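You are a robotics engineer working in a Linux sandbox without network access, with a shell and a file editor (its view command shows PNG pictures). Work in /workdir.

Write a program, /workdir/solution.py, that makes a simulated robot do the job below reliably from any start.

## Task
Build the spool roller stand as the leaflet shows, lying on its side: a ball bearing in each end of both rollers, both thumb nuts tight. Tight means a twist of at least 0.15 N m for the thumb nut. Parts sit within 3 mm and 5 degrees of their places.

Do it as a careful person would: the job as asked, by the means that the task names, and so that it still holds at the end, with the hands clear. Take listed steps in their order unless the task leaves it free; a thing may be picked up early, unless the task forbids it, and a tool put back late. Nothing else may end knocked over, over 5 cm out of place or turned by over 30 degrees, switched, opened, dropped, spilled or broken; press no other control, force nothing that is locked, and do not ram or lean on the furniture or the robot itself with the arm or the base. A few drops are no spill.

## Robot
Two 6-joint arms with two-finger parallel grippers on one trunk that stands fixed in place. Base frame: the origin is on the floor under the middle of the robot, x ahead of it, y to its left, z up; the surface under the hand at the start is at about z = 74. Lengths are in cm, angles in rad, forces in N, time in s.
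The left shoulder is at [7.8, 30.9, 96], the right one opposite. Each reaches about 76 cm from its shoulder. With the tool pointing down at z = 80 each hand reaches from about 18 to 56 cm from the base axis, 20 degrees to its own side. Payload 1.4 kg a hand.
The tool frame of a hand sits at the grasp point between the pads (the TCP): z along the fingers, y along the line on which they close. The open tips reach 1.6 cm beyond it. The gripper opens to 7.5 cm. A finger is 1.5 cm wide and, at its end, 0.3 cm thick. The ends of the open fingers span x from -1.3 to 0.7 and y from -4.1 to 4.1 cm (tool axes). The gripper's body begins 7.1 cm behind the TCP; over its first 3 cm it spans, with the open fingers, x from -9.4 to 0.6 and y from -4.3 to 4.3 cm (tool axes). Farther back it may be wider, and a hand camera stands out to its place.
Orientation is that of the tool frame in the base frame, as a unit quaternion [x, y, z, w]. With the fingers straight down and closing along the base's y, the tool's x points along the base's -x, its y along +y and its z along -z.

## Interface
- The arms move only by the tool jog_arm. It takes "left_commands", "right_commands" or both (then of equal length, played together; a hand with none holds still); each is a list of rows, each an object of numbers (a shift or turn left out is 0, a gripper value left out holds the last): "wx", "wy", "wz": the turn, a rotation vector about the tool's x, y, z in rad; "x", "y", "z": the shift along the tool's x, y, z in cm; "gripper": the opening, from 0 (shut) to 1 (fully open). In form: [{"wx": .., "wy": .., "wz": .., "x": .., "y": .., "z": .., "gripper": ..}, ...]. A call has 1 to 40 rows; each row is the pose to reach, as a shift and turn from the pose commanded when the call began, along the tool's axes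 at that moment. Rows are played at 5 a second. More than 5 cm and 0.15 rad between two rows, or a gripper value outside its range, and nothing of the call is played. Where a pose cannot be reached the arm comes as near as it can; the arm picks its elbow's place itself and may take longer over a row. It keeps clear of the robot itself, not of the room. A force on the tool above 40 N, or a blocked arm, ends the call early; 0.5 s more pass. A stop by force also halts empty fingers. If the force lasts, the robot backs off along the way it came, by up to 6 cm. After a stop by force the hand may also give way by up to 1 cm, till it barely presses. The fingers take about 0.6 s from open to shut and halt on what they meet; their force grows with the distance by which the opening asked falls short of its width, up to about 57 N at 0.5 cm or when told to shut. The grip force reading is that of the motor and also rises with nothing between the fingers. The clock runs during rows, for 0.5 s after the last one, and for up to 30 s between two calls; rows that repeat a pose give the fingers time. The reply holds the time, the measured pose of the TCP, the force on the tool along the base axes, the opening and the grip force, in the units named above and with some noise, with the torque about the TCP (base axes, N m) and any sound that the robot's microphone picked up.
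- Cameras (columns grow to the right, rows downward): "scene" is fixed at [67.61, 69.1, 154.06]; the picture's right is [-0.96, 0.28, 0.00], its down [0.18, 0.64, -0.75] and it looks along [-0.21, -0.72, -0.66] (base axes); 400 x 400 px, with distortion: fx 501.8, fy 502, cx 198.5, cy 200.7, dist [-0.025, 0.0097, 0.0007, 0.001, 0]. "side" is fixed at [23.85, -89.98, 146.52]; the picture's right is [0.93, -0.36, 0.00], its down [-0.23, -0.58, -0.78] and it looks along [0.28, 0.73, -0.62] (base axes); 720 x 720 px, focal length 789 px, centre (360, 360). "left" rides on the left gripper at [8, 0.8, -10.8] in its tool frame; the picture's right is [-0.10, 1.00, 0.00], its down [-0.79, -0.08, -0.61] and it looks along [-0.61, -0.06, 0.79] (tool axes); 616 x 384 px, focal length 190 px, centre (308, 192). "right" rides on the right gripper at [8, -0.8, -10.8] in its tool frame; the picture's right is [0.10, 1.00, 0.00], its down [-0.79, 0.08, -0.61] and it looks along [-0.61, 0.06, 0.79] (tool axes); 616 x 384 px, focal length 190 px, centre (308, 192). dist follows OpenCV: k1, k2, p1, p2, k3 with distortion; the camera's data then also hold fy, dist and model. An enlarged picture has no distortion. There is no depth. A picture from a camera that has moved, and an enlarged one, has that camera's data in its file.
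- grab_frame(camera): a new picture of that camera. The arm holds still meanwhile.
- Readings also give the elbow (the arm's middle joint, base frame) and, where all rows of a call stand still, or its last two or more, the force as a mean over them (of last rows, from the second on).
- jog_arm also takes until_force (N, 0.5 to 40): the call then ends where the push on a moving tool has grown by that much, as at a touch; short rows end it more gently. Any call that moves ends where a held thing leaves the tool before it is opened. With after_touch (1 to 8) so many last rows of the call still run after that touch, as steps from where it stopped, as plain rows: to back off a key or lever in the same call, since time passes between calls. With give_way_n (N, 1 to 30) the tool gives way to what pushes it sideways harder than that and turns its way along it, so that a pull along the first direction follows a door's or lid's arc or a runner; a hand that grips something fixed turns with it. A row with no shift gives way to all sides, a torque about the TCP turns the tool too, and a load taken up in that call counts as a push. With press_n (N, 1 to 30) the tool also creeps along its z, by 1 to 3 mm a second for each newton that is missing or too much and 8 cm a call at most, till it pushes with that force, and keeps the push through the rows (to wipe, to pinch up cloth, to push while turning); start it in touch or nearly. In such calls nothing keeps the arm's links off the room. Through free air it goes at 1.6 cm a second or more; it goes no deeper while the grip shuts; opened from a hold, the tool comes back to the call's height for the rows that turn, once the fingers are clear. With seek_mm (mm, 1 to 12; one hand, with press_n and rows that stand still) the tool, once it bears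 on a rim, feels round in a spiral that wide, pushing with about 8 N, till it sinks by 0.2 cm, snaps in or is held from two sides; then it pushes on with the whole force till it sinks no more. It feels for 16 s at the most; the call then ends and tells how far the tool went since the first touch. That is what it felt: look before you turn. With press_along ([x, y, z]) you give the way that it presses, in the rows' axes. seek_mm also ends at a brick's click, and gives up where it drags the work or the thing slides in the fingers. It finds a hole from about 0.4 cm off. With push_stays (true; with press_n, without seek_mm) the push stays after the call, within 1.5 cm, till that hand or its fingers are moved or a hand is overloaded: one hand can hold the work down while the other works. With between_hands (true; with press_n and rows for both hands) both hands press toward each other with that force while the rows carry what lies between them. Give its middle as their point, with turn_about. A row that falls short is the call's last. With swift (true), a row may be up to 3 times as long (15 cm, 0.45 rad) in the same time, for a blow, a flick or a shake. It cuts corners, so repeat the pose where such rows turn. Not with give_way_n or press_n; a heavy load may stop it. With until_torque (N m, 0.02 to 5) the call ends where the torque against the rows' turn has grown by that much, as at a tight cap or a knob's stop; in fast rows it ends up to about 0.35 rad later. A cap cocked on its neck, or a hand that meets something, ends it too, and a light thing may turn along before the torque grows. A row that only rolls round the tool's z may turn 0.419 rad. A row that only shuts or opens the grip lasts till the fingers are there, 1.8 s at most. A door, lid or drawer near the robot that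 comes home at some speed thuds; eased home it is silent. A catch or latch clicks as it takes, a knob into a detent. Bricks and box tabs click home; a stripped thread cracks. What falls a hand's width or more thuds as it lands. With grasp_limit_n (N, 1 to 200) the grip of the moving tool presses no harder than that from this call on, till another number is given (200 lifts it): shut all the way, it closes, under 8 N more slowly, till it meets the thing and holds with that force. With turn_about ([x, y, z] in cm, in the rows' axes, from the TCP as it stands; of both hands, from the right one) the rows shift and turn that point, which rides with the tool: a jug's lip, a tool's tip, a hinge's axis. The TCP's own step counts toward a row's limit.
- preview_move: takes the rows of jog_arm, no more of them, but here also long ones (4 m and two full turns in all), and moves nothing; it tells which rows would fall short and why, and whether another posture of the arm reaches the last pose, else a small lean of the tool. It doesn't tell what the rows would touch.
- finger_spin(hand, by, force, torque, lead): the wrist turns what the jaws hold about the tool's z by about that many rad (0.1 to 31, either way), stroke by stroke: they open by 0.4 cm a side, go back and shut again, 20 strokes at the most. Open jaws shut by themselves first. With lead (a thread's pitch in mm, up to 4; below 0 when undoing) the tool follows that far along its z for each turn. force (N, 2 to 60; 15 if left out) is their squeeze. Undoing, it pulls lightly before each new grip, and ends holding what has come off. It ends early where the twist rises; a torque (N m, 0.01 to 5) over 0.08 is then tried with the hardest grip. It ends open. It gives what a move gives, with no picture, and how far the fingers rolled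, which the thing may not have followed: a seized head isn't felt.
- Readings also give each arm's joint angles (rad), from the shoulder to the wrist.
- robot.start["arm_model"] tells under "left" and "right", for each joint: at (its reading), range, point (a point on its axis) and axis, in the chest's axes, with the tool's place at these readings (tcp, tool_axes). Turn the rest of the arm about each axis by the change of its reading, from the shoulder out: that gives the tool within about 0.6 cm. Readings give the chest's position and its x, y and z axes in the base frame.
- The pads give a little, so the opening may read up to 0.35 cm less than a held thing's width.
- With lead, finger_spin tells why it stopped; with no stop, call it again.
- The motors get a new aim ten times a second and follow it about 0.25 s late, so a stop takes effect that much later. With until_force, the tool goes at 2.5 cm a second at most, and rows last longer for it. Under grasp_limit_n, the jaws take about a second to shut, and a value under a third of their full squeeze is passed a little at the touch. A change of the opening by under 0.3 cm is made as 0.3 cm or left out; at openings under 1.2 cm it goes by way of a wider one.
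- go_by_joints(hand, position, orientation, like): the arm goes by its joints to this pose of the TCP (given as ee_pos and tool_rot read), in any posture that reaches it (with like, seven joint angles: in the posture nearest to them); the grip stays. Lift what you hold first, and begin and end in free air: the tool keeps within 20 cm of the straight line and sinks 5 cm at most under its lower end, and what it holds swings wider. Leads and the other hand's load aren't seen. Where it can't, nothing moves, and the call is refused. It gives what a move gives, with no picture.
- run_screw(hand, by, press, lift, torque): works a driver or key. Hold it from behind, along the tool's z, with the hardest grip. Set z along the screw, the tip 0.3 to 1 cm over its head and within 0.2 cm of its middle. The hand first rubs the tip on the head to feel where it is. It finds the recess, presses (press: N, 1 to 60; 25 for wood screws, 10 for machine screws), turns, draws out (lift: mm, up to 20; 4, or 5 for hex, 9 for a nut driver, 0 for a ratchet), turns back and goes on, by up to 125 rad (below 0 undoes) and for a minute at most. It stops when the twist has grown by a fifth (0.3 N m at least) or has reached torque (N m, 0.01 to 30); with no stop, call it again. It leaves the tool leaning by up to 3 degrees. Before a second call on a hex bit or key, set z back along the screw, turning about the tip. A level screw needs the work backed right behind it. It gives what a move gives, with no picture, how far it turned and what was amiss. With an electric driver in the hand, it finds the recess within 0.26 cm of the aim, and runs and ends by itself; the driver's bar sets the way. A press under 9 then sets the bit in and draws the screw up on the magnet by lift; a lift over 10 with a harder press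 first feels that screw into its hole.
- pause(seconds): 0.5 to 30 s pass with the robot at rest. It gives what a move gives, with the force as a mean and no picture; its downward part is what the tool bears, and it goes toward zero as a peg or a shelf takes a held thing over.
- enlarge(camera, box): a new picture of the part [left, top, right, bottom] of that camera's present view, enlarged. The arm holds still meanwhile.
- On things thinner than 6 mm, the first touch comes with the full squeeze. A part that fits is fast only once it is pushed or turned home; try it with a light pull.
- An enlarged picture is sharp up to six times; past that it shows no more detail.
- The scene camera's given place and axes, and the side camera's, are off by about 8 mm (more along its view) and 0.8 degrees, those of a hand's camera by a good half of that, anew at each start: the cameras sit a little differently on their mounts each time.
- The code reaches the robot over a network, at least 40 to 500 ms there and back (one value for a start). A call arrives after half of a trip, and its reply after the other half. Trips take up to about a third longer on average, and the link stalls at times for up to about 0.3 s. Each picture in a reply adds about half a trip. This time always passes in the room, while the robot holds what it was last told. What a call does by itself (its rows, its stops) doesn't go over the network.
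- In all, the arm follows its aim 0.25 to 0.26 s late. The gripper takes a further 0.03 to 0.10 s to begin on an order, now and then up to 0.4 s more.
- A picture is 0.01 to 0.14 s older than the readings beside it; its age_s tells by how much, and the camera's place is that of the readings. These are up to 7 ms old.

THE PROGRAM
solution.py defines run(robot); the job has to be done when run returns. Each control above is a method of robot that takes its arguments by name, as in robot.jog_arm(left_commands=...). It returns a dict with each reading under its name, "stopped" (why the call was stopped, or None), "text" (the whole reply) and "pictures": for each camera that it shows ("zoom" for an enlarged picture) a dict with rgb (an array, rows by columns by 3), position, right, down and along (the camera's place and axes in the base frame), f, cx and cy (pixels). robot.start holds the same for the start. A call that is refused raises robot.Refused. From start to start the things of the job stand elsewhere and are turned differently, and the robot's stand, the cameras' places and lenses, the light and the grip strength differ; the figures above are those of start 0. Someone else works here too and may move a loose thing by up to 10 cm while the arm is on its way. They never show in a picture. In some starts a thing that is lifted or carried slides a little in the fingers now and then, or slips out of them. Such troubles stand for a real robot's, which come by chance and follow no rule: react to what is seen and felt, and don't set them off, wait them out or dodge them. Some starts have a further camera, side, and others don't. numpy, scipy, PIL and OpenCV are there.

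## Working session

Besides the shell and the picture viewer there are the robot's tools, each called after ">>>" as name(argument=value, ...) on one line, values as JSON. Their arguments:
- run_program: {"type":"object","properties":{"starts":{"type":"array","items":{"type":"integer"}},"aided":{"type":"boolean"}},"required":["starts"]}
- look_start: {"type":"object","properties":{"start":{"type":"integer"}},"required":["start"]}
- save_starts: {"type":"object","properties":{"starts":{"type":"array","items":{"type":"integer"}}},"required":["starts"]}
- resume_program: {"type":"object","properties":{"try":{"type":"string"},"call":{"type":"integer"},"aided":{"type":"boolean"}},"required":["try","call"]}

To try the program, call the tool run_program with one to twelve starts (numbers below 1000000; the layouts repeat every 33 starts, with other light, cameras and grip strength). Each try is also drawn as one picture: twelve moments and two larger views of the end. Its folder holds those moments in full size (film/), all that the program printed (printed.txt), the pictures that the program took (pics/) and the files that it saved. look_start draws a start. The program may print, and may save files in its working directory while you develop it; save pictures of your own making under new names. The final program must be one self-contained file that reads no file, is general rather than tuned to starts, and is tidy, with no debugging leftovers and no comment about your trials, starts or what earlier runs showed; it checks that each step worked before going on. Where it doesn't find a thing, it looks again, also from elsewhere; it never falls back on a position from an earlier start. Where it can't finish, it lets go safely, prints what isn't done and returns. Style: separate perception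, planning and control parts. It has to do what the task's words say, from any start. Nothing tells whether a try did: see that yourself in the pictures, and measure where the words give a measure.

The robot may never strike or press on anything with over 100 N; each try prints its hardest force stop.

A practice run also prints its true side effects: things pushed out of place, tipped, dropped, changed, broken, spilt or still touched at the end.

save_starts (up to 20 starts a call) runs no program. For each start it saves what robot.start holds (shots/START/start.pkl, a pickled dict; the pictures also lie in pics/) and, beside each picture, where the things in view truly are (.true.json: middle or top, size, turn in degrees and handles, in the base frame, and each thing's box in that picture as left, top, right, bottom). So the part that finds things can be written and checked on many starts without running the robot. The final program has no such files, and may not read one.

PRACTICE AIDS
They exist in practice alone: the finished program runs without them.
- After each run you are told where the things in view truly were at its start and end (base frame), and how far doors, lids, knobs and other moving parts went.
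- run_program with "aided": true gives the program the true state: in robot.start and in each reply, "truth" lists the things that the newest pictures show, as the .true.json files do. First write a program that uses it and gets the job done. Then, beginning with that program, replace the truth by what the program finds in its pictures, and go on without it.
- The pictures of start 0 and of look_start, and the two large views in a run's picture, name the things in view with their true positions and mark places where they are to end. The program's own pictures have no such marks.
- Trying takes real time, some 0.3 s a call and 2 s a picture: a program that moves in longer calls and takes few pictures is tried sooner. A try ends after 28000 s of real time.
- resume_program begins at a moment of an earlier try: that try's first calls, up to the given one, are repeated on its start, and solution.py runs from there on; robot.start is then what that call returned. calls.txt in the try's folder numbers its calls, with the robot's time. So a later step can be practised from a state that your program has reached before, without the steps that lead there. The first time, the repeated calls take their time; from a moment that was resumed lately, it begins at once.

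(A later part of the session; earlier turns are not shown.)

```bash
cd /workdir; cat src/c_vision.py src/d_belief.py
```

```text
# ======================================================================================
# Perception: pictures, and fitting a shape to the edges in them
# ======================================================================================

WOOD = np.array([1.0, 0.72, 0.39])
CHANNELS = {                      # weights on red, green and blue once the bench has the colour WOOD
    "orange": (1.0, -1.39, 0.0),
    "red": (1.0, -0.5, -0.5),
    "blue": (-0.8, 0.0, 0.8),
    "pale": (-0.39, 0.0, 1.0),
    "steel": (-0.39, 0.0, 1.0),
    "bright": (0.5, 0.4, 0.1),
    "dark": (0.5, 0.4, 0.1),
}
CHANNEL_INDEX = {name: i for i, name in enumerate(CHANNELS)}


def camera_pose(data):
    return pose(data["position"], nearest_rotation(np.column_stack([data["right"], data["down"], data["along"]])))


def colour_gains(rgb):
    """The factors that give the bench in this picture the colour WOOD."""
    colours = rgb.reshape(-1, 3) + 1.0
    redder, yellower = np.log(colours[:, 0] / colours[:, 1]), np.log(colours[:, 1] / colours[:, 2])
    wooden = (redder > 0.05) & (redder < 0.55) & (yellower > 0.4) & (yellower < 0.95) & (colours[:, 0] > 60)
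    return WOOD / np.median(colours[wooden] if wooden.any() else colours, axis=0)


class Picture:
    """A picture with its camera's pose and its colours scaled to those of the bench."""

    def __init__(self, data, gains):
        self.rgb = data["rgb"].astype(np.float32) * gains.astype(np.float32)
        self.pose = camera_pose(data)
        self.f = float(data["f"])
        self.centre = np.array([data["cx"], data["cy"]], float) - 0.5
        self.size = np.array(self.rgb.shape[1::-1])
        self.channels = self.rgb @ np.array(list(CHANNELS.values()), np.float32).T
        steel, dark = (self.channels[..., CHANNEL_INDEX[name]] for name in ("steel", "dark"))
        steel[:], dark[:] = steel.clip(None, 0.22), -np.sqrt(dark + 0.01)
        self.blockers = []
        self.known_gradients = {}

    def project(self, points):
        local = apply(inv(self.pose), points)
        return self.centre + self.f * local[..., :2] / np.maximum(local[..., 2:], 0.1)

    def ray(self, pixels):
        flat = (np.asarray(pixels, float) - self.centre) / self.f
        return unit(np.concatenate([flat, np.ones_like(flat[..., :1])], -1)) @ self.pose[:3, :3].T

    def on_level(self, pixels, height):
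        """Where the rays through these pixels meet a level plane."""
        rays = self.ray(pixels)
        reach = (height - self.pose[2, 3]) / np.minimum(rays[..., 2:], -1e-3)
        return self.pose[:3, 3] + rays * reach

    def holds(self, pixels, margin=2):
        return np.all((pixels >= margin) & (pixels <= self.size - 1 - margin), axis=-1)

    def sample(self, pixels, image=None):
        image = self.rgb if image is None else image
        grid = np.asarray(pixels, np.float32).reshape(len(pixels), -1, 2)
        values = cv2.remap(image, grid[..., 0], grid[..., 1], cv2.INTER_LINEAR, borderMode=cv2.BORDER_REPLICATE)
        return values.reshape(np.shape(pixels)[:-1] + image.shape[2:])

    def gradients(self, blur):
        """For each pixel and channel, the rise across an edge that is about blur pixels wide."""
        if blur not in self.known_gradients:
            smooth = cv2.GaussianBlur(self.channels, (0, 0), blur)
            self.known_gradients[blur] = np.stack(np.gradient(smooth, axis=(1, 0)), -1) * 2.5 * blur
        return self.known_gradients[blur]

    def sees(self, points, blockers=()):
        """Which of these points lie in the picture and behind none of the solids."""
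        eye = self.pose[:3, 3]
        seen = self.holds(self.project(points)) & ((points - eye) @ self.pose[:3, 2] > 1)
        for solid in itertools.chain(self.blockers, blockers):
            seen[seen] = ~solid.blocks(eye, points[seen])
        return seen


@dataclass
class Fit:
    pose: np.ndarray
    spread: np.ndarray            # covariance of the shift and turn, in the shape's axes
    matched: np.ndarray           # for each edge point in view, whether it lies on an edge
    channels: np.ndarray          # and its colour channel

    def good(self, share=0.6, count=20, channel=None):
        matched = self.matches(channel)
        return matched.sum() >= max(count, share * len(matched))

    def matches(self, channel=None):
        return self.matched if channel is None else self.matched[self.channels == CHANNEL_INDEX[channel]]


def edge_offsets(picture, pixels, normals, channels, reach):
    """Along each normal, the offset of the likeliest rising edge within reach, and whether there is one."""
    stride = max(0.5, reach.max() / 12)
    steps = np.arange(-reach.max() - 2, reach.max() + 2.01, stride)
    sideways = np.array([-1.5, 0.0, 1.5])[:, None] * np.stack([-normals[:, 1], normals[:, 0]], -1)[:, None]
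    grid = pixels[:, None, None] + steps[:, None, None] * normals[:, None, None] + sideways[:, None]
    profiles = np.zeros(grid.shape[:2], np.float32)
    for channel in np.unique(channels):
        rows = channels == channel
        profiles[rows] = picture.sample(grid[rows], picture.channels[..., channel]).mean(-1)
    blur = max(0.8 / stride, 0.8)
    taps = np.arange(-int(3 * blur + 0.5), int(3 * blur + 0.5) + 1)
    kernel = taps * np.exp(-0.5 * (taps / blur) ** 2)
    rise = cv2.filter2D(profiles, -1, (kernel / kernel[taps > 0].sum())[None].astype(np.float32),
                        borderType=cv2.BORDER_REPLICATE)
    middle = rise[:, 1:-1]
    peaks = (middle > rise[:, :-2]) & (middle >= rise[:, 2:]) & (middle > 0.02)
    merit = np.where(peaks, np.sqrt(np.clip(middle, 0, 0.25)) * np.exp(-0.5 * (steps[1:-1] / reach[:, None]) ** 2), 0)
    best = merit.argmax(1) + 1
    rows = np.arange(len(best))
    before, at, after = rise[rows, best - 1], rise[rows, best], rise[rows, best + 1]
    offsets = steps[best] + stride * 0.5 * (before - after) / np.minimum(before - 2 * at + after, -1e-9)
    return offsets, merit.max(1) > 0


@dataclass
class Outline:
    """The edge points of a shape as a picture would show them."""
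    edges: Edges
    pixels: np.ndarray
    normals: np.ndarray
    slopes: np.ndarray            # pixels along the normal for each shift and turn of the shape
    scale: float                  # pixels per cm


def outline_in(picture, shape, where, blockers=()):
    to_camera = inv(picture.pose) @ where
    eye = inv(to_camera)[:3, 3]
    edges = shape.edges(eye)
    seen = picture.sees(apply(where, edges.points), blockers)
    for solid in shape.solids:
        seen[seen] = ~solid.blocks(eye, edges.points[seen])
    if seen.sum() < 3:
        return None
    edges = edges.subset(seen)
    local = apply(to_camera, edges.points)
    pixels = picture.centre + picture.f * local[:, :2] / local[:, 2:]
    slope = np.zeros((len(local), 2, 3))
    slope[:, 0, 0] = slope[:, 1, 1] = 1
    slope[:, :, 2] = -local[:, :2] / local[:, 2:]
    slope = (picture.f / local[:, 2])[:, None, None] * slope @ to_camera[:3, :3]
    along = unit(np.einsum("nij,nj->ni", slope, edges.tangents))
    normals = np.stack([-along[:, 1], along[:, 0]], -1)
    normals *= np.sign(np.einsum("ni,nij,nj->n", normals, slope, edges.rising) + 1e-12)[:, None]
    push = np.einsum("ni,nij->nj", normals, slope)
    slopes = np.hstack([push, np.cross(edges.points, push)])
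    return Outline(edges, pixels, normals, slopes, picture.f / np.median(local[:, 2]))


def measure_edges(shape, where, picture, reach_cm, blockers):
    """For the shape's edge points in view: offsets to the picture's edges, and how a step changes them."""
    outline = outline_in(picture, shape, where, blockers)
    if outline is None:
        return None
    reach = np.maximum(2.0, (reach_cm + outline.edges.play) * outline.scale + 2 * (outline.edges.play > 0))
    offsets, found = edge_offsets(picture, outline.pixels, outline.normals, outline.edges.channels, reach)
    return offsets, found, outline.slopes, outline.edges.weights, outline.edges.channels, reach


def search_shape(shape, picture, guesses, radius, blockers=(), grain=0.12):
    """Slides each guess's outline over the picture by up to radius; gives the best pose and its score."""
    best = guesses[0], 0.0
    for guess in guesses:
        outline = outline_in(picture, shape, guess, blockers)
        if outline is None:
            continue
        stride = max(1.0, grain * outline.scale)
        gradients = picture.gradients(round(stride))
        span = np.arange(-int(radius * outline.scale / stride), int(radius * outline.scale / stride) + 1) * stride
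        shifts = np.stack(np.meshgrid(span, span), -1).reshape(-1, 2)
        shifts = shifts[np.hypot(*shifts.T) <= span[-1] + 1e-6]
        some = slice(None, None, 1 + len(outline.pixels) // 150)
        spots = np.clip(np.round(outline.pixels[some] + shifts[:, None]).astype(int), 0, picture.size - 1)
        local = gradients[spots[..., 1], spots[..., 0], outline.edges.channels[some]]
        across = np.einsum("snk,nk->sn", local, outline.normals[some])
        score = (np.clip(across / 0.08, 0, 1) * (across / (np.hypot(local[..., 0], local[..., 1]) + 1e-6)) ** 4).mean(1)
        score *= 1 - 0.1 * np.square(shifts).sum(1) / max(span[-1] ** 2, 1)
        if score.max() > best[1]:
            anchor = apply(guess, outline.edges.points.mean(0))
            moved = picture.on_level(picture.project(anchor) + shifts[score.argmax()], anchor[2])
            best = shifted(guess, moved - anchor), float(score.max())
    return best


def fit_shape(shape, pictures, guess, doubt, reach=0.6, blockers=(), start=None):
    """Moves a shape from a guessed pose onto the edges in the pictures.

    doubt is the covariance of the guess: three shifts and three turns in the shape's axes.
    reach is how far from its edges the search starts.
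    """
    stiffness = np.linalg.inv(doubt)
    where = guess if start is None else start
    result = Fit(where, doubt, np.zeros(0, bool), np.zeros(0, int))
    reaches = [r for r in reach * 0.6 ** np.arange(10) if r > 0.1] + [0.08, 0.05]
    for reach_cm in [reach] + reaches:
        found = [measure_edges(shape, where, p, reach_cm, blockers) for p in pictures]
        found = [m for m in found if m is not None]
        if not found:
            return result
        offsets, valid, slopes, weights, channels, limit = (np.concatenate(column) for column in zip(*found))
        drift = difference(guess, where)
        step = np.zeros(6)
        for share in (1.5, 1.0, 0.7, 0.5):
            width = np.maximum(limit * share, 1.2)
            misses = offsets - slopes @ step
            trust = weights * valid * np.clip(1 - (misses / width) ** 2, 0, 1) ** 2 / np.maximum(0.5 * width, 0.9) ** 2
            information = slopes.T @ (slopes * trust[:, None]) + stiffness
            step = np.linalg.solve(information, slopes.T @ (trust * offsets) - stiffness @ drift)
        where = stepped(where, step)
        close = valid & (np.abs(offsets - slopes @ step) < np.maximum(0.4 * limit, 1.0))
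        result = Fit(where, np.linalg.inv(information), close, channels)
    return result


def doubt_of(*deviations):
    return np.diag(np.square(np.hstack(deviations), dtype=float))


def find_shape(shape, pictures, guess, doubt, blockers=()):
    """Fits a shape, after a coarse search if the guess may be far off."""
    shift, turn = (np.sqrt(np.linalg.eigvalsh(doubt[k:k + 3, k:k + 3])[-1]) for k in (0, 3))
    radius = np.linalg.norm(shape.skin(), axis=1).max()
    if shift + turn * radius < 0.15:
        return fit_shape(shape, pictures, guess, doubt, 0.3, blockers)
    steps = int(min(2.5 * np.sqrt(doubt[5, 5]), shape.symmetry / 2) / (4 * DEG))
    guesses = [guess @ pose(rotation=rot_z(k * 4 * DEG)) for k in range(-steps, steps + 1)]
    start, _ = search_shape(shape, pictures[0], guesses, np.clip(3 * shift, 0.5, 4.0), blockers)
    return fit_shape(shape, pictures, guess, doubt, np.clip(2 * turn * radius, 0.3, 0.8), blockers, start)


def locate_camera(picture, nominal, opening):
    """The camera's true pose in the tool's axes, from the outline of the fingers."""
    fingers = FingerOutline(opening)
    picture.pose, picture.blockers = nominal, []
    span = np.arange(-1.4, 1.41, 0.07)
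    shifts = np.stack(np.meshgrid(span, span), -1).reshape(-1, 2)
    gradients = picture.gradients(2)[:, :, CHANNEL_INDEX["bright"]]
    best, start = 0.0, np.eye(4)
    for depth in np.arange(-2.0, 2.01, 0.25):
        guess = pose(nominal[:3, 2] * depth)
        outline = outline_in(picture, fingers, guess)
        spots = np.clip(np.round(outline.pixels + shifts[:, None] * outline.scale).astype(int), 0, picture.size - 1)
        score = np.clip((gradients[spots[..., 1], spots[..., 0]] * outline.normals).sum(-1) / 0.15, 0, 1).mean(1)
        if score.max() > best:
            best, start = score.max(), shifted(guess, nominal[:3, :2] @ shifts[score.argmax()])
    fit = fit_shape(fingers, [picture], np.eye(4), doubt_of([1.0] * 3, [0.003] * 3), 0.2, start=start)
    return inv(fit.pose) @ nominal if fit.good(0.75) else None


# ======================================================================================
# Perception: where the hands and the things truly are
# ======================================================================================

BENCH = 74.0


@dataclass(eq=False)
class Thing:
    """A part that stands or lies somewhere."""
    shape: Shape
    pose: np.ndarray

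    @property
    def place(self):
        return self.pose[:3, 3]


@dataclass
class Load:
    """A part in the fingers, with its pose in the tool's axes."""
    shape: Shape
    pose: np.ndarray
    width: float


def carried(lever, axes):
    """Maps a shift and turn at one point, in base axes, to those at a point lever away, in the given axes."""
    return np.block([[axes.T, -axes.T @ skew(lever)], [np.zeros((3, 3)), axes.T]])


class Belief:
    """A Kalman filter over the errors of both arms' readings and the poses of the things on the bench."""

    ARM_DOUBT = np.array([[0.03, 0.03, 0.03, 0.045, 0.045, 0.055],      # the zero of each joint
                          [0.0, 0.02, 0.02, 0.03, 0.03, 0.03],          # how it sags under the hand's weight
                          [0.003, 0.003, 0.003, 0.004, 0.004, 0.004],   # its error in the present posture alone
                          [0.7, 0.7, 0.7, 0.012, 0.014, 0.002],         # shift and turn of the shoulder
                          [0.15, 0.15, 0.15, 0.008, 0.008, 0.008]])     # and of the fingers on the wrist
    JOINT_NOISE = np.array([0.0015, 0.001, 0.001, 0.0015, 0.0015, 0.0015])
    HAND_WEIGHT_AT, CAMERA_AT = np.array([-4.5, 0.0, -14.0]), np.array([8.0, 0.0, -10.8])

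    def __init__(self, start):
        self.chains = {hand: Chain(start, hand) for hand in HANDS}
        self.joints = {hand: chain.home.copy() for hand, chain in self.chains.items()}
        self.errors = {hand: np.zeros_like(self.ARM_DOUBT) for hand in HANDS}
        self.openings = {hand: float(start[hand + "_width"]) for hand in HANDS}
        self.loads = dict.fromkeys(HANDS)
        self.things = []
        self.slots = {}
        self.covariance = np.zeros((0, 0))
        for hand in HANDS:
            self.open_slot(hand, self.ARM_DOUBT.ravel())

    def open_slot(self, key, deviations):
        size = len(self.covariance)
        self.slots[key] = np.arange(size, size + len(deviations))
        self.covariance = block_diag(self.covariance, doubt_of(deviations))

    # ---- the arms

    def levers(self, tool, motion):
        arm = tool[..., :3, :3] @ self.HAND_WEIGHT_AT
        return (motion[..., 4, :] * arm[..., :1] - motion[..., 3, :] * arm[..., 1:2] - motion[..., 2, :]) / 40

    def ends(self, hand):
        """The corrections that stand before and behind the arm's chain."""
        shoulder = pose(self.chains[hand].shoulder)
        return stepped(shoulder, self.errors[hand][3]) @ inv(shoulder), stepped(np.eye(4), self.errors[hand][4])

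    def bend(self, hand, joints):
        zero, sag, local = self.errors[hand][:3]
        return zero + local + sag * self.levers(*self.chains[hand].motion(joints))

    def tool(self, hand, joints=None):
        """The tool's true pose at these readings of the joints, or at the present ones."""
        joints = self.joints[hand] if joints is None else joints
        before, behind = self.ends(hand)
        return before @ self.chains[hand].forward(joints + self.bend(hand, joints)) @ behind

    def joints_for(self, hand, targets, seed=None):
        """The readings at which the tool truly has these poses, and the room that they leave to the limits."""
        before, behind = self.ends(hand)
        bent, reached = self.chains[hand].inverse(inv(before) @ targets @ inv(behind), seed)
        joints = bent - self.bend(hand, bent - self.bend(hand, bent))
        return joints, np.where(reached, self.chains[hand].room(joints), -1.0)

    def arm_moved(self, hand, joints):
        local = self.slots[hand][12:18]
        keep = np.exp(-norm(joints - self.joints[hand]) / 0.6)
        self.joints[hand] = joints
        self.errors[hand][2] *= keep
        self.covariance[local] *= keep
        self.covariance[:, local] *= keep
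        self.covariance[local, local] += (1 - keep ** 2) * self.ARM_DOUBT[2] ** 2 + self.JOINT_NOISE ** 2

    def arm_pushed(self, hand):
        """A load bends the arm in ways that its readings do not show."""
        local = self.slots[hand][12:18]
        self.covariance[local, local] += self.ARM_DOUBT[2] ** 2

    # ---- the things

    def add(self, shape, where, shift=2.0, turn=0.2, rise=0.02):
        thing = Thing(shape, where)
        self.open_slot(thing, [shift, shift, rise, 0.002, 0.002, turn if shape.symmetry else 1e-4])
        self.things.append(thing)
        return thing

    def remove(self, thing):
        self.things.remove(thing)
        gone = self.slots.pop(thing)
        self.covariance = np.delete(np.delete(self.covariance, gone, 0), gone, 1)
        self.slots = {key: slot - len(gone) * (slot > gone[0]) for key, slot in self.slots.items()}

    def loosen(self, thing, shift, turn):
        """The thing may have been moved by about so much."""
        level = self.slots[thing][[0, 1, 5]]
        self.covariance[level, level] += np.square([shift, shift, turn if thing.shape.symmetry else 0])

    def all(self, shape):
        return [thing for thing in self.things if thing.shape is shape]

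    @property
    def stand(self):
        return next(thing for thing in self.things if isinstance(thing.shape, AxlePlate))

    def expectation(self, hand, thing):
        """How each unknown moves the thing as this hand's camera sees it, and how far that may be off in all."""
        tool, motion = self.chains[hand].motion(self.joints[hand] + self.bend(hand, self.joints[hand]))
        at_tool = np.hstack([motion, motion * self.levers(tool, motion), motion,
                             carried(tool[:3, 3] - self.chains[hand].shoulder, np.eye(3)),
                             block_diag(tool[:3, :3], tool[:3, :3])])
        slopes = np.zeros((6, len(self.covariance)))
        slopes[:, self.slots[hand]] = -carried(thing.place - tool[:3, 3], thing.pose[:3, :3]) @ at_tool
        slopes[:, self.slots[thing]] = np.eye(6)
        depth = apply(inv(thing.pose) @ tool, self.CAMERA_AT) * thing.shape.depth_error
        noise = doubt_of(np.repeat(thing.shape.fit_error, 3)) + block_diag(np.outer(depth, depth), np.zeros((3, 3)))
        return slopes, slopes @ self.covariance @ slopes.T + noise

    def correct(self, hand, thing, fit):
        """Takes in a fit that began from the expectation; refuses one that is too unlikely."""
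        slopes, doubt = self.expectation(hand, thing)
        step = difference(thing.pose, fit.pose)
        if step @ np.linalg.solve(doubt, step) > 45:
            return False
        self.update(slopes, doubt, step, fit.spread)
        return True

    def rest_at(self, thing, height):
        """The thing is now known to rest this high above the bench."""
        slopes = np.eye(len(self.covariance))[self.slots[thing][2:3]]
        noise = doubt_of(0.02)
        self.update(slopes, slopes @ self.covariance @ slopes.T + noise, np.array([BENCH + height - thing.place[2]]), 0)

    def update(self, slopes, doubt, step, spread):
        gain = np.linalg.solve(doubt, slopes @ self.covariance).T
        change = gain @ step
        self.covariance -= gain @ (doubt - spread) @ gain.T
        self.covariance = (self.covariance + self.covariance.T) / 2
        for each in HANDS:
            self.errors[each] += change[self.slots[each]].reshape(self.ARM_DOUBT.shape)
        for each in self.things:
            each.pose = stepped(each.pose, change[self.slots[each]])
```

```bash
cd /workdir; cat src/e_eye.py src/g_arm.py src/h_cell.py
```

```text
# ======================================================================================
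# Perception: colours, the bare bench, and the hand cameras
# ======================================================================================

def colour_masks(picture):
    red, green, blue = np.moveaxis(cv2.GaussianBlur(picture.rgb, (0, 0), 0.6), -1, 0) + 1e-3
    green, blue = green / red, blue / red
    seal = ((green < 0.76) & (blue > 0.42 + 0.4 * (green - 0.7)) & (blue > 0.1 + 0.6 * green) & (red > 0.35)).astype(np.uint8)
    return {"wood": (green > 0.62) & (green < 0.8) & (blue > 0.26) & (blue < 0.5) & (red > 0.3),
            "orange": (green < 0.59) & (blue < 0.23) & (red > 0.5),
            "red": cv2.dilate(seal, np.ones((3, 3), np.uint8)) > 0,
            "blue": (blue > 1.4) & (blue * red > 0.2),
            "pale": (blue > 0.52) & (blue < 1.1) & (red > 0.55),
            "dark": (red < 0.45) & (blue > 0.42) & (blue < 1.3)}


def along_axis(bottom, top, aside=0.0):
    return np.linspace(bottom, top, 6)[:, None] * UP + [0, aside, 0]


@dataclass
class Look:
    """How a part shows in a wide picture; the points of all but plates are laid out for an eye at +x."""
    colour: str
    core: np.ndarray              # points that have the colour
    beside: np.ndarray            # points that mostly have not
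    ground: np.ndarray            # points on the bench around it
    bare: float                   # the share of them that has to be wood
    spread: float


LOOKS = {
    PLATE: Look("orange", rectangle(6.6, 1.7, 0.8, 0.1, 1.0)[0], rectangle(8.5, 3.7, 0.4, 0.1, 1.0)[0],
                rectangle(9.5, 5.0, 0, 0.1, 2.0)[0], 0.45, 7.5),
    BRACE: Look("blue", along_axis(1.5, 8.5), circle(4.5, 5.0, count=12)[0], circle(6.5, 0, count=16)[0], 0.3, 3.5),
    ROLLER: Look("pale", np.vstack([along_axis(0.5, 6, -0.9), along_axis(0.5, 6, 0.9), circle(1.6, 7.4, count=6)[0]]),
                 np.vstack([along_axis(0.5, 7.4, -2.7), along_axis(0.5, 7.4, 2.7), [(2.9, 0, 0), (-3.2, 0, 7.4)] * 2]),
                 circle(3.0, 0, count=16)[0], 0.4, 2.0),
    NUT: Look("dark", circle(0.9, 0.9, count=8)[0], circle(2.4, 0.6, count=12)[0], circle(2.8, 0, count=16)[0], 0.55, 1.5),
    BEARING: Look("red", circle(0.78, 0.7, count=10)[0], circle(1.7, 0.7, count=10)[0], circle(5.0, 0, count=16)[0], 0.3, 1.5),
}
BENCH_X, BENCH_Y = np.arange(12, 88, 0.25), np.arange(-80, 80, 0.25)


def bench_grid(stride=1):
    x, y = np.meshgrid(BENCH_X[::stride], BENCH_Y[::stride], indexing="ij")
    return np.stack([x, y, np.full_like(x, BENCH)], -1)


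def mask_at(picture, mask, points):
    column, row = np.moveaxis(np.clip(np.round(picture.project(points)).astype(int), 0, picture.size - 1), -1, 0)
    return mask[row, column]


def coloured_share(picture, mask, points):
    """For each row of points: the share of the visible ones that have the colour, and the share that is visible."""
    seen = picture.sees(points.reshape(-1, 3)).reshape(points.shape[:-1])
    return (mask_at(picture, mask, points) & seen).sum(-1) / np.maximum(seen.sum(-1), 1), seen.mean(-1)


def sightings(picture, masks, shape, rest):
    """Rough poses at which the colours of the picture suggest this part, the likeliest first."""
    look, plate = LOOKS[shape], shape is PLATE
    mask = masks[look.colour]
    cells = bench_grid(1 if look.spread < 2 else 2).reshape(-1, 3) + rest * UP
    away = picture.pose[:3, 3] - cells
    cells = cells[(np.linalg.norm(away, axis=1) < 52) & (unit(away)[:, 2] > 0.5)]
    probes = cells[:, None] + (circle(1.7, 0.8, count=4)[0] if plate else look.core[::3])
    cells = cells[mask_at(picture, mask, probes).mean(1) > 0.6]
    cells = cells[picture.sees(cells + look.core.mean(0))]
    away = picture.pose[:3, 3] - cells
    found = []
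    for yaws in np.arange(0, np.pi, 10 * DEG)[:, None] if plate else [np.arctan2(away[:, 1], away[:, 0])]:
        if not len(cells):
            break
        turns = Rotation.from_rotvec(np.broadcast_to(yaws, len(cells))[:, None] * UP).as_matrix()
        inside, visible = coloured_share(picture, mask, cells[:, None] + look.core @ np.swapaxes(turns, 1, 2))
        likely = (inside > 0.75) & (visible > 0.55)
        places, turns = cells[likely], turns[likely]
        outside, _ = coloured_share(picture, mask, places[:, None] + look.beside @ np.swapaxes(turns, 1, 2))
        wood, _ = coloured_share(picture, masks["wood"], places[:, None] + look.ground @ np.swapaxes(turns, 1, 2) - rest * UP)
        scores = inside[likely] - outside + 0.2 * visible[likely]
        keep = (scores > 0.75) & (outside < 0.35) & (wood > look.bare)
        found += zip(scores[keep], poses(places[keep], turns[keep]))
    kept = []
    for _, where in sorted(found, key=lambda entry: -entry[0]):
        if all(norm(where[:3, 3] - other[:3, 3]) > 1.5 * look.spread for other in kept):
            kept.append(where)
    return kept


class BenchMap:
    """Where the bench has been seen bare, on a grid of half centimetres."""
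    SPACING = 0.5

    def __init__(self):
        self.cells = bench_grid(2)
        self.bare = np.zeros(self.cells.shape[:2], bool)
        self.inland = np.zeros(self.cells.shape[:2])          # how far each cell lies behind the near edge

    def draw(self, pictures):
        cells = self.cells.reshape(-1, 3)
        for picture in pictures:
            steep = unit(picture.pose[:3, 3] - cells)[:, 2] > 0.4
            wood = cv2.erode(colour_masks(picture)["wood"].astype(np.uint8), np.ones((2, 2), np.uint8)) > 0
            self.bare |= (steep & mask_at(picture, wood, cells) & picture.sees(cells)).reshape(self.bare.shape)
        x, y = self.cells[..., 0], self.cells[..., 1]
        stretches = self.distances(self.bare) > 1.2
        columns = stretches.any(0) & (np.abs(y[0]) < 50)
        slope, offset = siegelslopes(x[stretches.argmax(0), 0][columns] - 1.2, y[0, columns])
        self.inland = x - offset - slope * y
        self.bare &= self.inland > 0

    def index(self, points):
        steps = np.round((np.asarray(points)[..., :2] - self.cells[0, 0, :2]) / self.SPACING).astype(int)
        return tuple(np.moveaxis(np.clip(steps, 0, np.array(self.bare.shape) - 1), -1, 0))

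    def distances(self, mask):
        """For each cell, how far it is to the nearest one outside the mask."""
        return cv2.distanceTransform(mask.astype(np.uint8), cv2.DIST_L2, 5) * self.SPACING

    def beneath(self, shape, where, margin):
        """The cells that a part covers."""
        local = apply(inv(where), self.cells)[..., :2]
        return np.all(np.abs(local) < np.abs(shape.skin()).max(0)[:2] + margin, axis=-1)

    def clutter(self):
        """Points on top of whatever covers the bench: low if it is narrow, and rising if it is wide."""
        depth = self.distances(~self.bare)
        covered = ((self.inland > 2) & (np.cumsum(self.bare, axis=0) > 0) & (depth > 0.6))[::2, ::2]
        heights = np.where(depth < 3.5, 2.3, np.minimum(1.8 * depth + 1, 28))[::2, ::2]
        return self.cells[::2, ::2][covered] + heights[covered][:, None] * UP


def tool_reading(reply, hand):
    return pose(reply[hand + "_ee_pos"], Rotation.from_quat(reply[hand + "_tool_rot"]).as_matrix())


class Eye:
    """The camera of one hand; what it sees goes into the belief."""

    def __init__(self, robot, hand, belief):
        self.robot, self.hand, self.belief = robot, hand, belief
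        first = robot.start["pictures"][hand]
        self.gains = colour_gains(first["rgb"])
        self.frame = Picture(first, self.gains)
        self.mount = inv(tool_reading(robot.start, hand)) @ self.frame.pose

    def aim(self, picture, tool=None):
        """Gives a picture the camera's pose and the gripper that hides a part of it."""
        tool = self.belief.tool(self.hand) if tool is None else tool
        picture.pose = tool @ self.mount
        picture.blockers = [s.grown(0.2).moved(tool) for s in gripper_solids(self.belief.openings[self.hand])]
        return picture

    def snap(self, points=None, margin=1.0):
        """A new picture, enlarged as far as it still holds these points with a margin."""
        if points is None:
            return self.aim(Picture(self.robot.grab_frame(camera=self.hand)["pictures"][self.hand], self.gains))
        frame = self.aim(self.frame)
        pixels = np.clip(frame.project(points), 0, frame.size)
        border = margin * frame.f / norm(points.mean(0) - frame.pose[:3, 3])
        low, high = pixels.min(0) - border, pixels.max(0) + border
        half = frame.size / 2 * np.clip(((high - low) / frame.size).max(), 1 / 6, 0.98)
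        middle = np.clip((low + high) / 2, half, frame.size - half)
        box = [float(edge) for edge in np.r_[middle - half, middle + half]]
        return self.aim(Picture(self.robot.enlarge(camera=self.hand, box=box)["pictures"]["zoom"], self.gains))

    def calibrate(self):
        """Finds how the camera truly sits on the hand; the bench has to be behind the fingers."""
        opening = self.belief.openings[self.hand]
        tips = np.array([(0, side * (opening / 2 + 1), z) for side in (-1, 1) for z in (1.6, -3.5)])
        mount = locate_camera(self.snap(apply(self.belief.tool(self.hand), tips), 1.5), self.mount, opening)
        if mount is not None:
            self.mount = mount
        return mount is not None

    def blockers(self, without=None, with_load=True, tool=None):
        solids = [s for t in self.belief.things if t is not without for s in t.shape.solids_at(t.pose, 0.15)]
        other = OTHER[self.hand]
        solids += [s.grown(0.4).moved(self.belief.tool(other)) for s in gripper_solids(self.belief.openings[other])]
        load = self.belief.loads[self.hand]
        if load and with_load:
            solids += load.shape.solids_at((self.belief.tool(self.hand) if tool is None else tool) @ load.pose, 0.25)
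        return solids

    def share_in_view(self, thing, tool=None):
        """How much of the thing's outline neither the picture's border nor anything else cuts off."""
        frame = self.aim(self.frame, tool)
        edges = thing.shape.edges(apply(inv(thing.pose), frame.pose[:3, 3]))
        seen = frame.sees(apply(thing.pose, edges.points), self.blockers(thing, tool=tool))
        return float(seen @ edges.weights / max(edges.weights.sum(), 1e-9))

    def close_up(self, thing):
        _, doubt = self.belief.expectation(self.hand, thing)
        return self.snap(apply(thing.pose, thing.shape.skin()), 0.6 + min(2.5 * np.sqrt(np.diag(doubt)[:3].max()), 4))

    def examine(self, thing, pictures):
        """Fits the thing in these pictures, leaving the belief as it is."""
        pictures = [self.aim(picture) for picture in pictures]
        _, doubt = self.belief.expectation(self.hand, thing)
        return find_shape(thing.shape, pictures, thing.pose, doubt, self.blockers(thing))

    def locate(self, thing, pictures=None):
        """Looks at the thing and corrects the belief; tells whether it was there."""
        fit = self.examine(thing, pictures or [self.close_up(thing)])
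        return fit.good() and self.belief.correct(self.hand, thing, fit)

    def part_on_stand(self, shape, seat, picture):
        """Where a part truly is on the stand, as a step from its seat; None if it is not about there."""
        stand = self.belief.stand
        blockers = self.blockers(stand) + stand.shape.without(shape, seat).solids_at(stand.pose, 0.03)
        doubt = doubt_of(shape.play, shape.play, 0.15, 0.02, 0.02, 0.02 if shape.symmetry else 1e-4)
        fit = fit_shape(shape, [self.aim(picture)], stand.pose @ seat, doubt, 0.4, blockers)
        return difference(stand.pose @ seat, fit.pose) if fit.good(0.55, 15) else None

    def locate_load(self, doubt, picture=None):
        """Measures how the part sits in the fingers; doubt is given in the tool's axes."""
        load, tool = self.belief.loads[self.hand], self.belief.tool(self.hand)
        picture = self.aim(picture or self.snap(apply(tool @ load.pose, load.shape.skin()), 1.2))
        to_part = carried(load.pose[:3, 3] - FINGERTIPS, load.pose[:3, :3])
        doubt = to_part @ doubt @ to_part.T
        if not load.shape.symmetry:
            doubt[5], doubt[:, 5], doubt[5, 5] = 0, 0, 1e-8
        fit = find_shape(load.shape, [picture], tool @ load.pose, doubt, self.blockers(with_load=False))
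        if fit.good():
            load.pose = inv(tool) @ fit.pose
        return fit.good()


# ======================================================================================
# Control: one arm and its gripper
# ======================================================================================

class Arm:
    """Plays paths of joint angles, leading each joint by what its friction held it back at the last arrival."""
    ROW_KEYS = ("x", "y", "z", "wx", "wy", "wz")
    ROWS_PER_CALL = 40

    def __init__(self, robot, hand, belief):
        self.robot, self.hand, self.belief = robot, hand, belief
        self.chain = belief.chains[hand]
        self.command = tool_reading(robot.start, hand)
        self.lead = self.lag = np.array([0.001, 0.003, 0.006, -0.011, 0.006, 0.01])
        self.reply = robot.start
        self.squeezing = False

    @property
    def joints(self):
        return self.belief.joints[self.hand]

    @property
    def width(self):
        return self.belief.openings[self.hand]

    @property
    def twist(self):
        """The torque on the tool about the vertical."""
        return float(self.reply[self.hand + "_moment"][2])

    def take_reply(self, reply):
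        self.reply = reply
        self.belief.arm_moved(self.hand, self.chain.inverse(tool_reading(reply, self.hand), self.joints)[0])
        self.belief.openings[self.hand] = float(reply[self.hand + "_width"])

    def check_load(self):
        load = self.belief.loads[self.hand]
        if load and self.width < max(load.width - 0.5, load.width / 2):
            self.belief.loads[self.hand] = None
            raise Dropped(load.shape, self.belief.tool(self.hand)[:3, 3])

    def send(self, commands, opening=None, **options):
        """Plays commanded poses; tells whether all of them were played."""
        commands = self.in_small_steps(commands)
        self.squeezing = self.squeezing if opening is None else opening == 0
        for first in range(0, len(commands), self.ROWS_PER_CALL):
            chunk = commands[first:first + self.ROWS_PER_CALL]
            rows = [dict(zip(self.ROW_KEYS, map(float, difference(self.command, c)))) for c in chunk]
            if opening is not None:
                rows = [dict(row, gripper=float(np.clip(opening / FULL_OPENING, 0, 1))) for row in rows]
            self.take_reply(self.robot.jog_arm(**{self.hand + "_commands": rows}, **options))
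            cut_short = self.reply["stopped"] or "out of reach" in self.reply["text"]
            self.command = tool_reading(self.reply, self.hand) if cut_short else chunk[-1]
            self.check_load()
            if cut_short:
                return False
        return True

    def in_small_steps(self, commands):
        result = []
        for before, after in itertools.pairwise([self.command, *commands]):
            change = difference(before, after)
            count = int(max(norm(change[:3]) / 4.6, norm(change[3:]) / 0.14)) + 1
            result += [blend(before, after, k / count) for k in range(1, count + 1)]
        return result

    def follow(self, path, lead, opening=None, settle=1, **options):
        aims = np.clip(np.vstack([path] + [path[-1:]] * settle) + lead, self.chain.low + 0.002, self.chain.high - 0.002)
        return self.send(list(self.chain.forward(aims)), opening, **options)

    def arrive(self, path, opening=None, gain=1.0):
        """Follows a path that ends in free air, and learns how far the joints stay behind."""
        if not self.follow(path, self.lead, opening):
            return False
        self.lag = self.lead + path[-1] - self.joints
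        if np.abs(self.lag).max() > 0.05:
            self.command, self.lag = self.chain.forward(self.joints + self.lead), self.lead
            return False
        self.lead = self.lead + (self.lag - self.lead) * [gain, gain, gain, gain, 1, 1]
        return True

    def grip(self, opening, rows=4):
        """Moves the fingers alone."""
        return self.send([self.command] * rows, opening)


# ======================================================================================
# Control: both hands together
# ======================================================================================

class Cell:
    """Both hands with their eyes, and the small moves that every step is made of."""

    def __init__(self, robot):
        self.belief = Belief(robot.start)
        self.bench = BenchMap()
        self.planner = Planner(self.belief, self.bench)
        self.arms = {hand: Arm(robot, hand, self.belief) for hand in HANDS}
        self.eyes = {hand: Eye(robot, hand, self.belief) for hand in HANDS}

    def tool(self, hand):
        return self.belief.tool(hand)

    def travel(self, hand, target, opening=None):
        for _ in range(3):
            if self.arms[hand].arrive(self.planner.route(hand, target), opening):
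                return
        raise Trouble(f"the {hand} arm did not get to its place")

    def nudge(self, hand, target, point=FINGERTIPS, gain=1.0):
        if not self.arms[hand].arrive(self.planner.correction(hand, target, point), gain=gain):
            raise Trouble(f"the {hand} arm was held up")

    def slide(self, hand, target, step=1.0, start=None):
        arm = self.arms[hand]
        return arm.follow(self.planner.line(hand, target, step, start), arm.lag)

    def rise(self, hand, height, step=0.5):
        self.slide(hand, shifted(self.tool(hand), UP * height), step)

    def shut(self, hand, width, name):
        """Closes the fingers on something that wide."""
        arm = self.arms[hand]
        arm.grip(width + 0.2, 2)
        arm.grip(0, 4)
        if not -0.45 < arm.width - width < 0.25:
            raise Trouble(f"the fingers missed the {name}")

    def let_go(self, hand):
        arm = self.arms[hand]
        width = arm.width
        self.belief.loads[hand] = None
        arm.grip(width + 0.5, 3)
        arm.grip(width + 1.2, 2)
        self.belief.arm_pushed(hand)

    def withdraw(self, hand):
        """Frees the fingers of anything but a load, and raises the hand above the parts."""
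        if self.arms[hand].squeezing and not self.belief.loads[hand]:
            self.let_go(hand)
        self.slide(hand, self.planner.lifted(hand, self.tool(hand)), 1.0)

    def park(self, hand):
        side = SIDES[hand]
        place = pose((25, side * 46, 97), tool_rotation(side * 30 * DEG, 10 * DEG))
        if norm(self.tool(hand)[:3, 3] - place[:3, 3]) > 4:
            self.travel(hand, place)

    def locate(self, hand, thing, shift, turn, pictures=None):
        """Looks at a thing that may have moved by about so much."""
        self.belief.loosen(thing, shift, turn)
        if not self.eyes[hand].locate(thing, pictures):
            self.belief.arm_pushed(hand)
            self.belief.loosen(thing, 0.5, 0.08)
            if not self.eyes[hand].locate(thing):
                raise Missing(thing)

    def reach_for(self, hand, thing, hold, rise):
        """Brings the open fingers down around a thing, looking at it on the way."""
        self.travel(hand, shifted(thing.pose @ hold.tool, UP * rise), hold.opening)
        self.locate(hand, thing, 0.2, 0.02)
        self.nudge(hand, shifted(thing.pose @ hold.tool, UP * (rise - 0.9)))
        self.rise(hand, (thing.pose @ hold.tool)[2, 3] - self.tool(hand)[2, 3])
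        self.locate(hand, thing, 0.05, 0.01)
```

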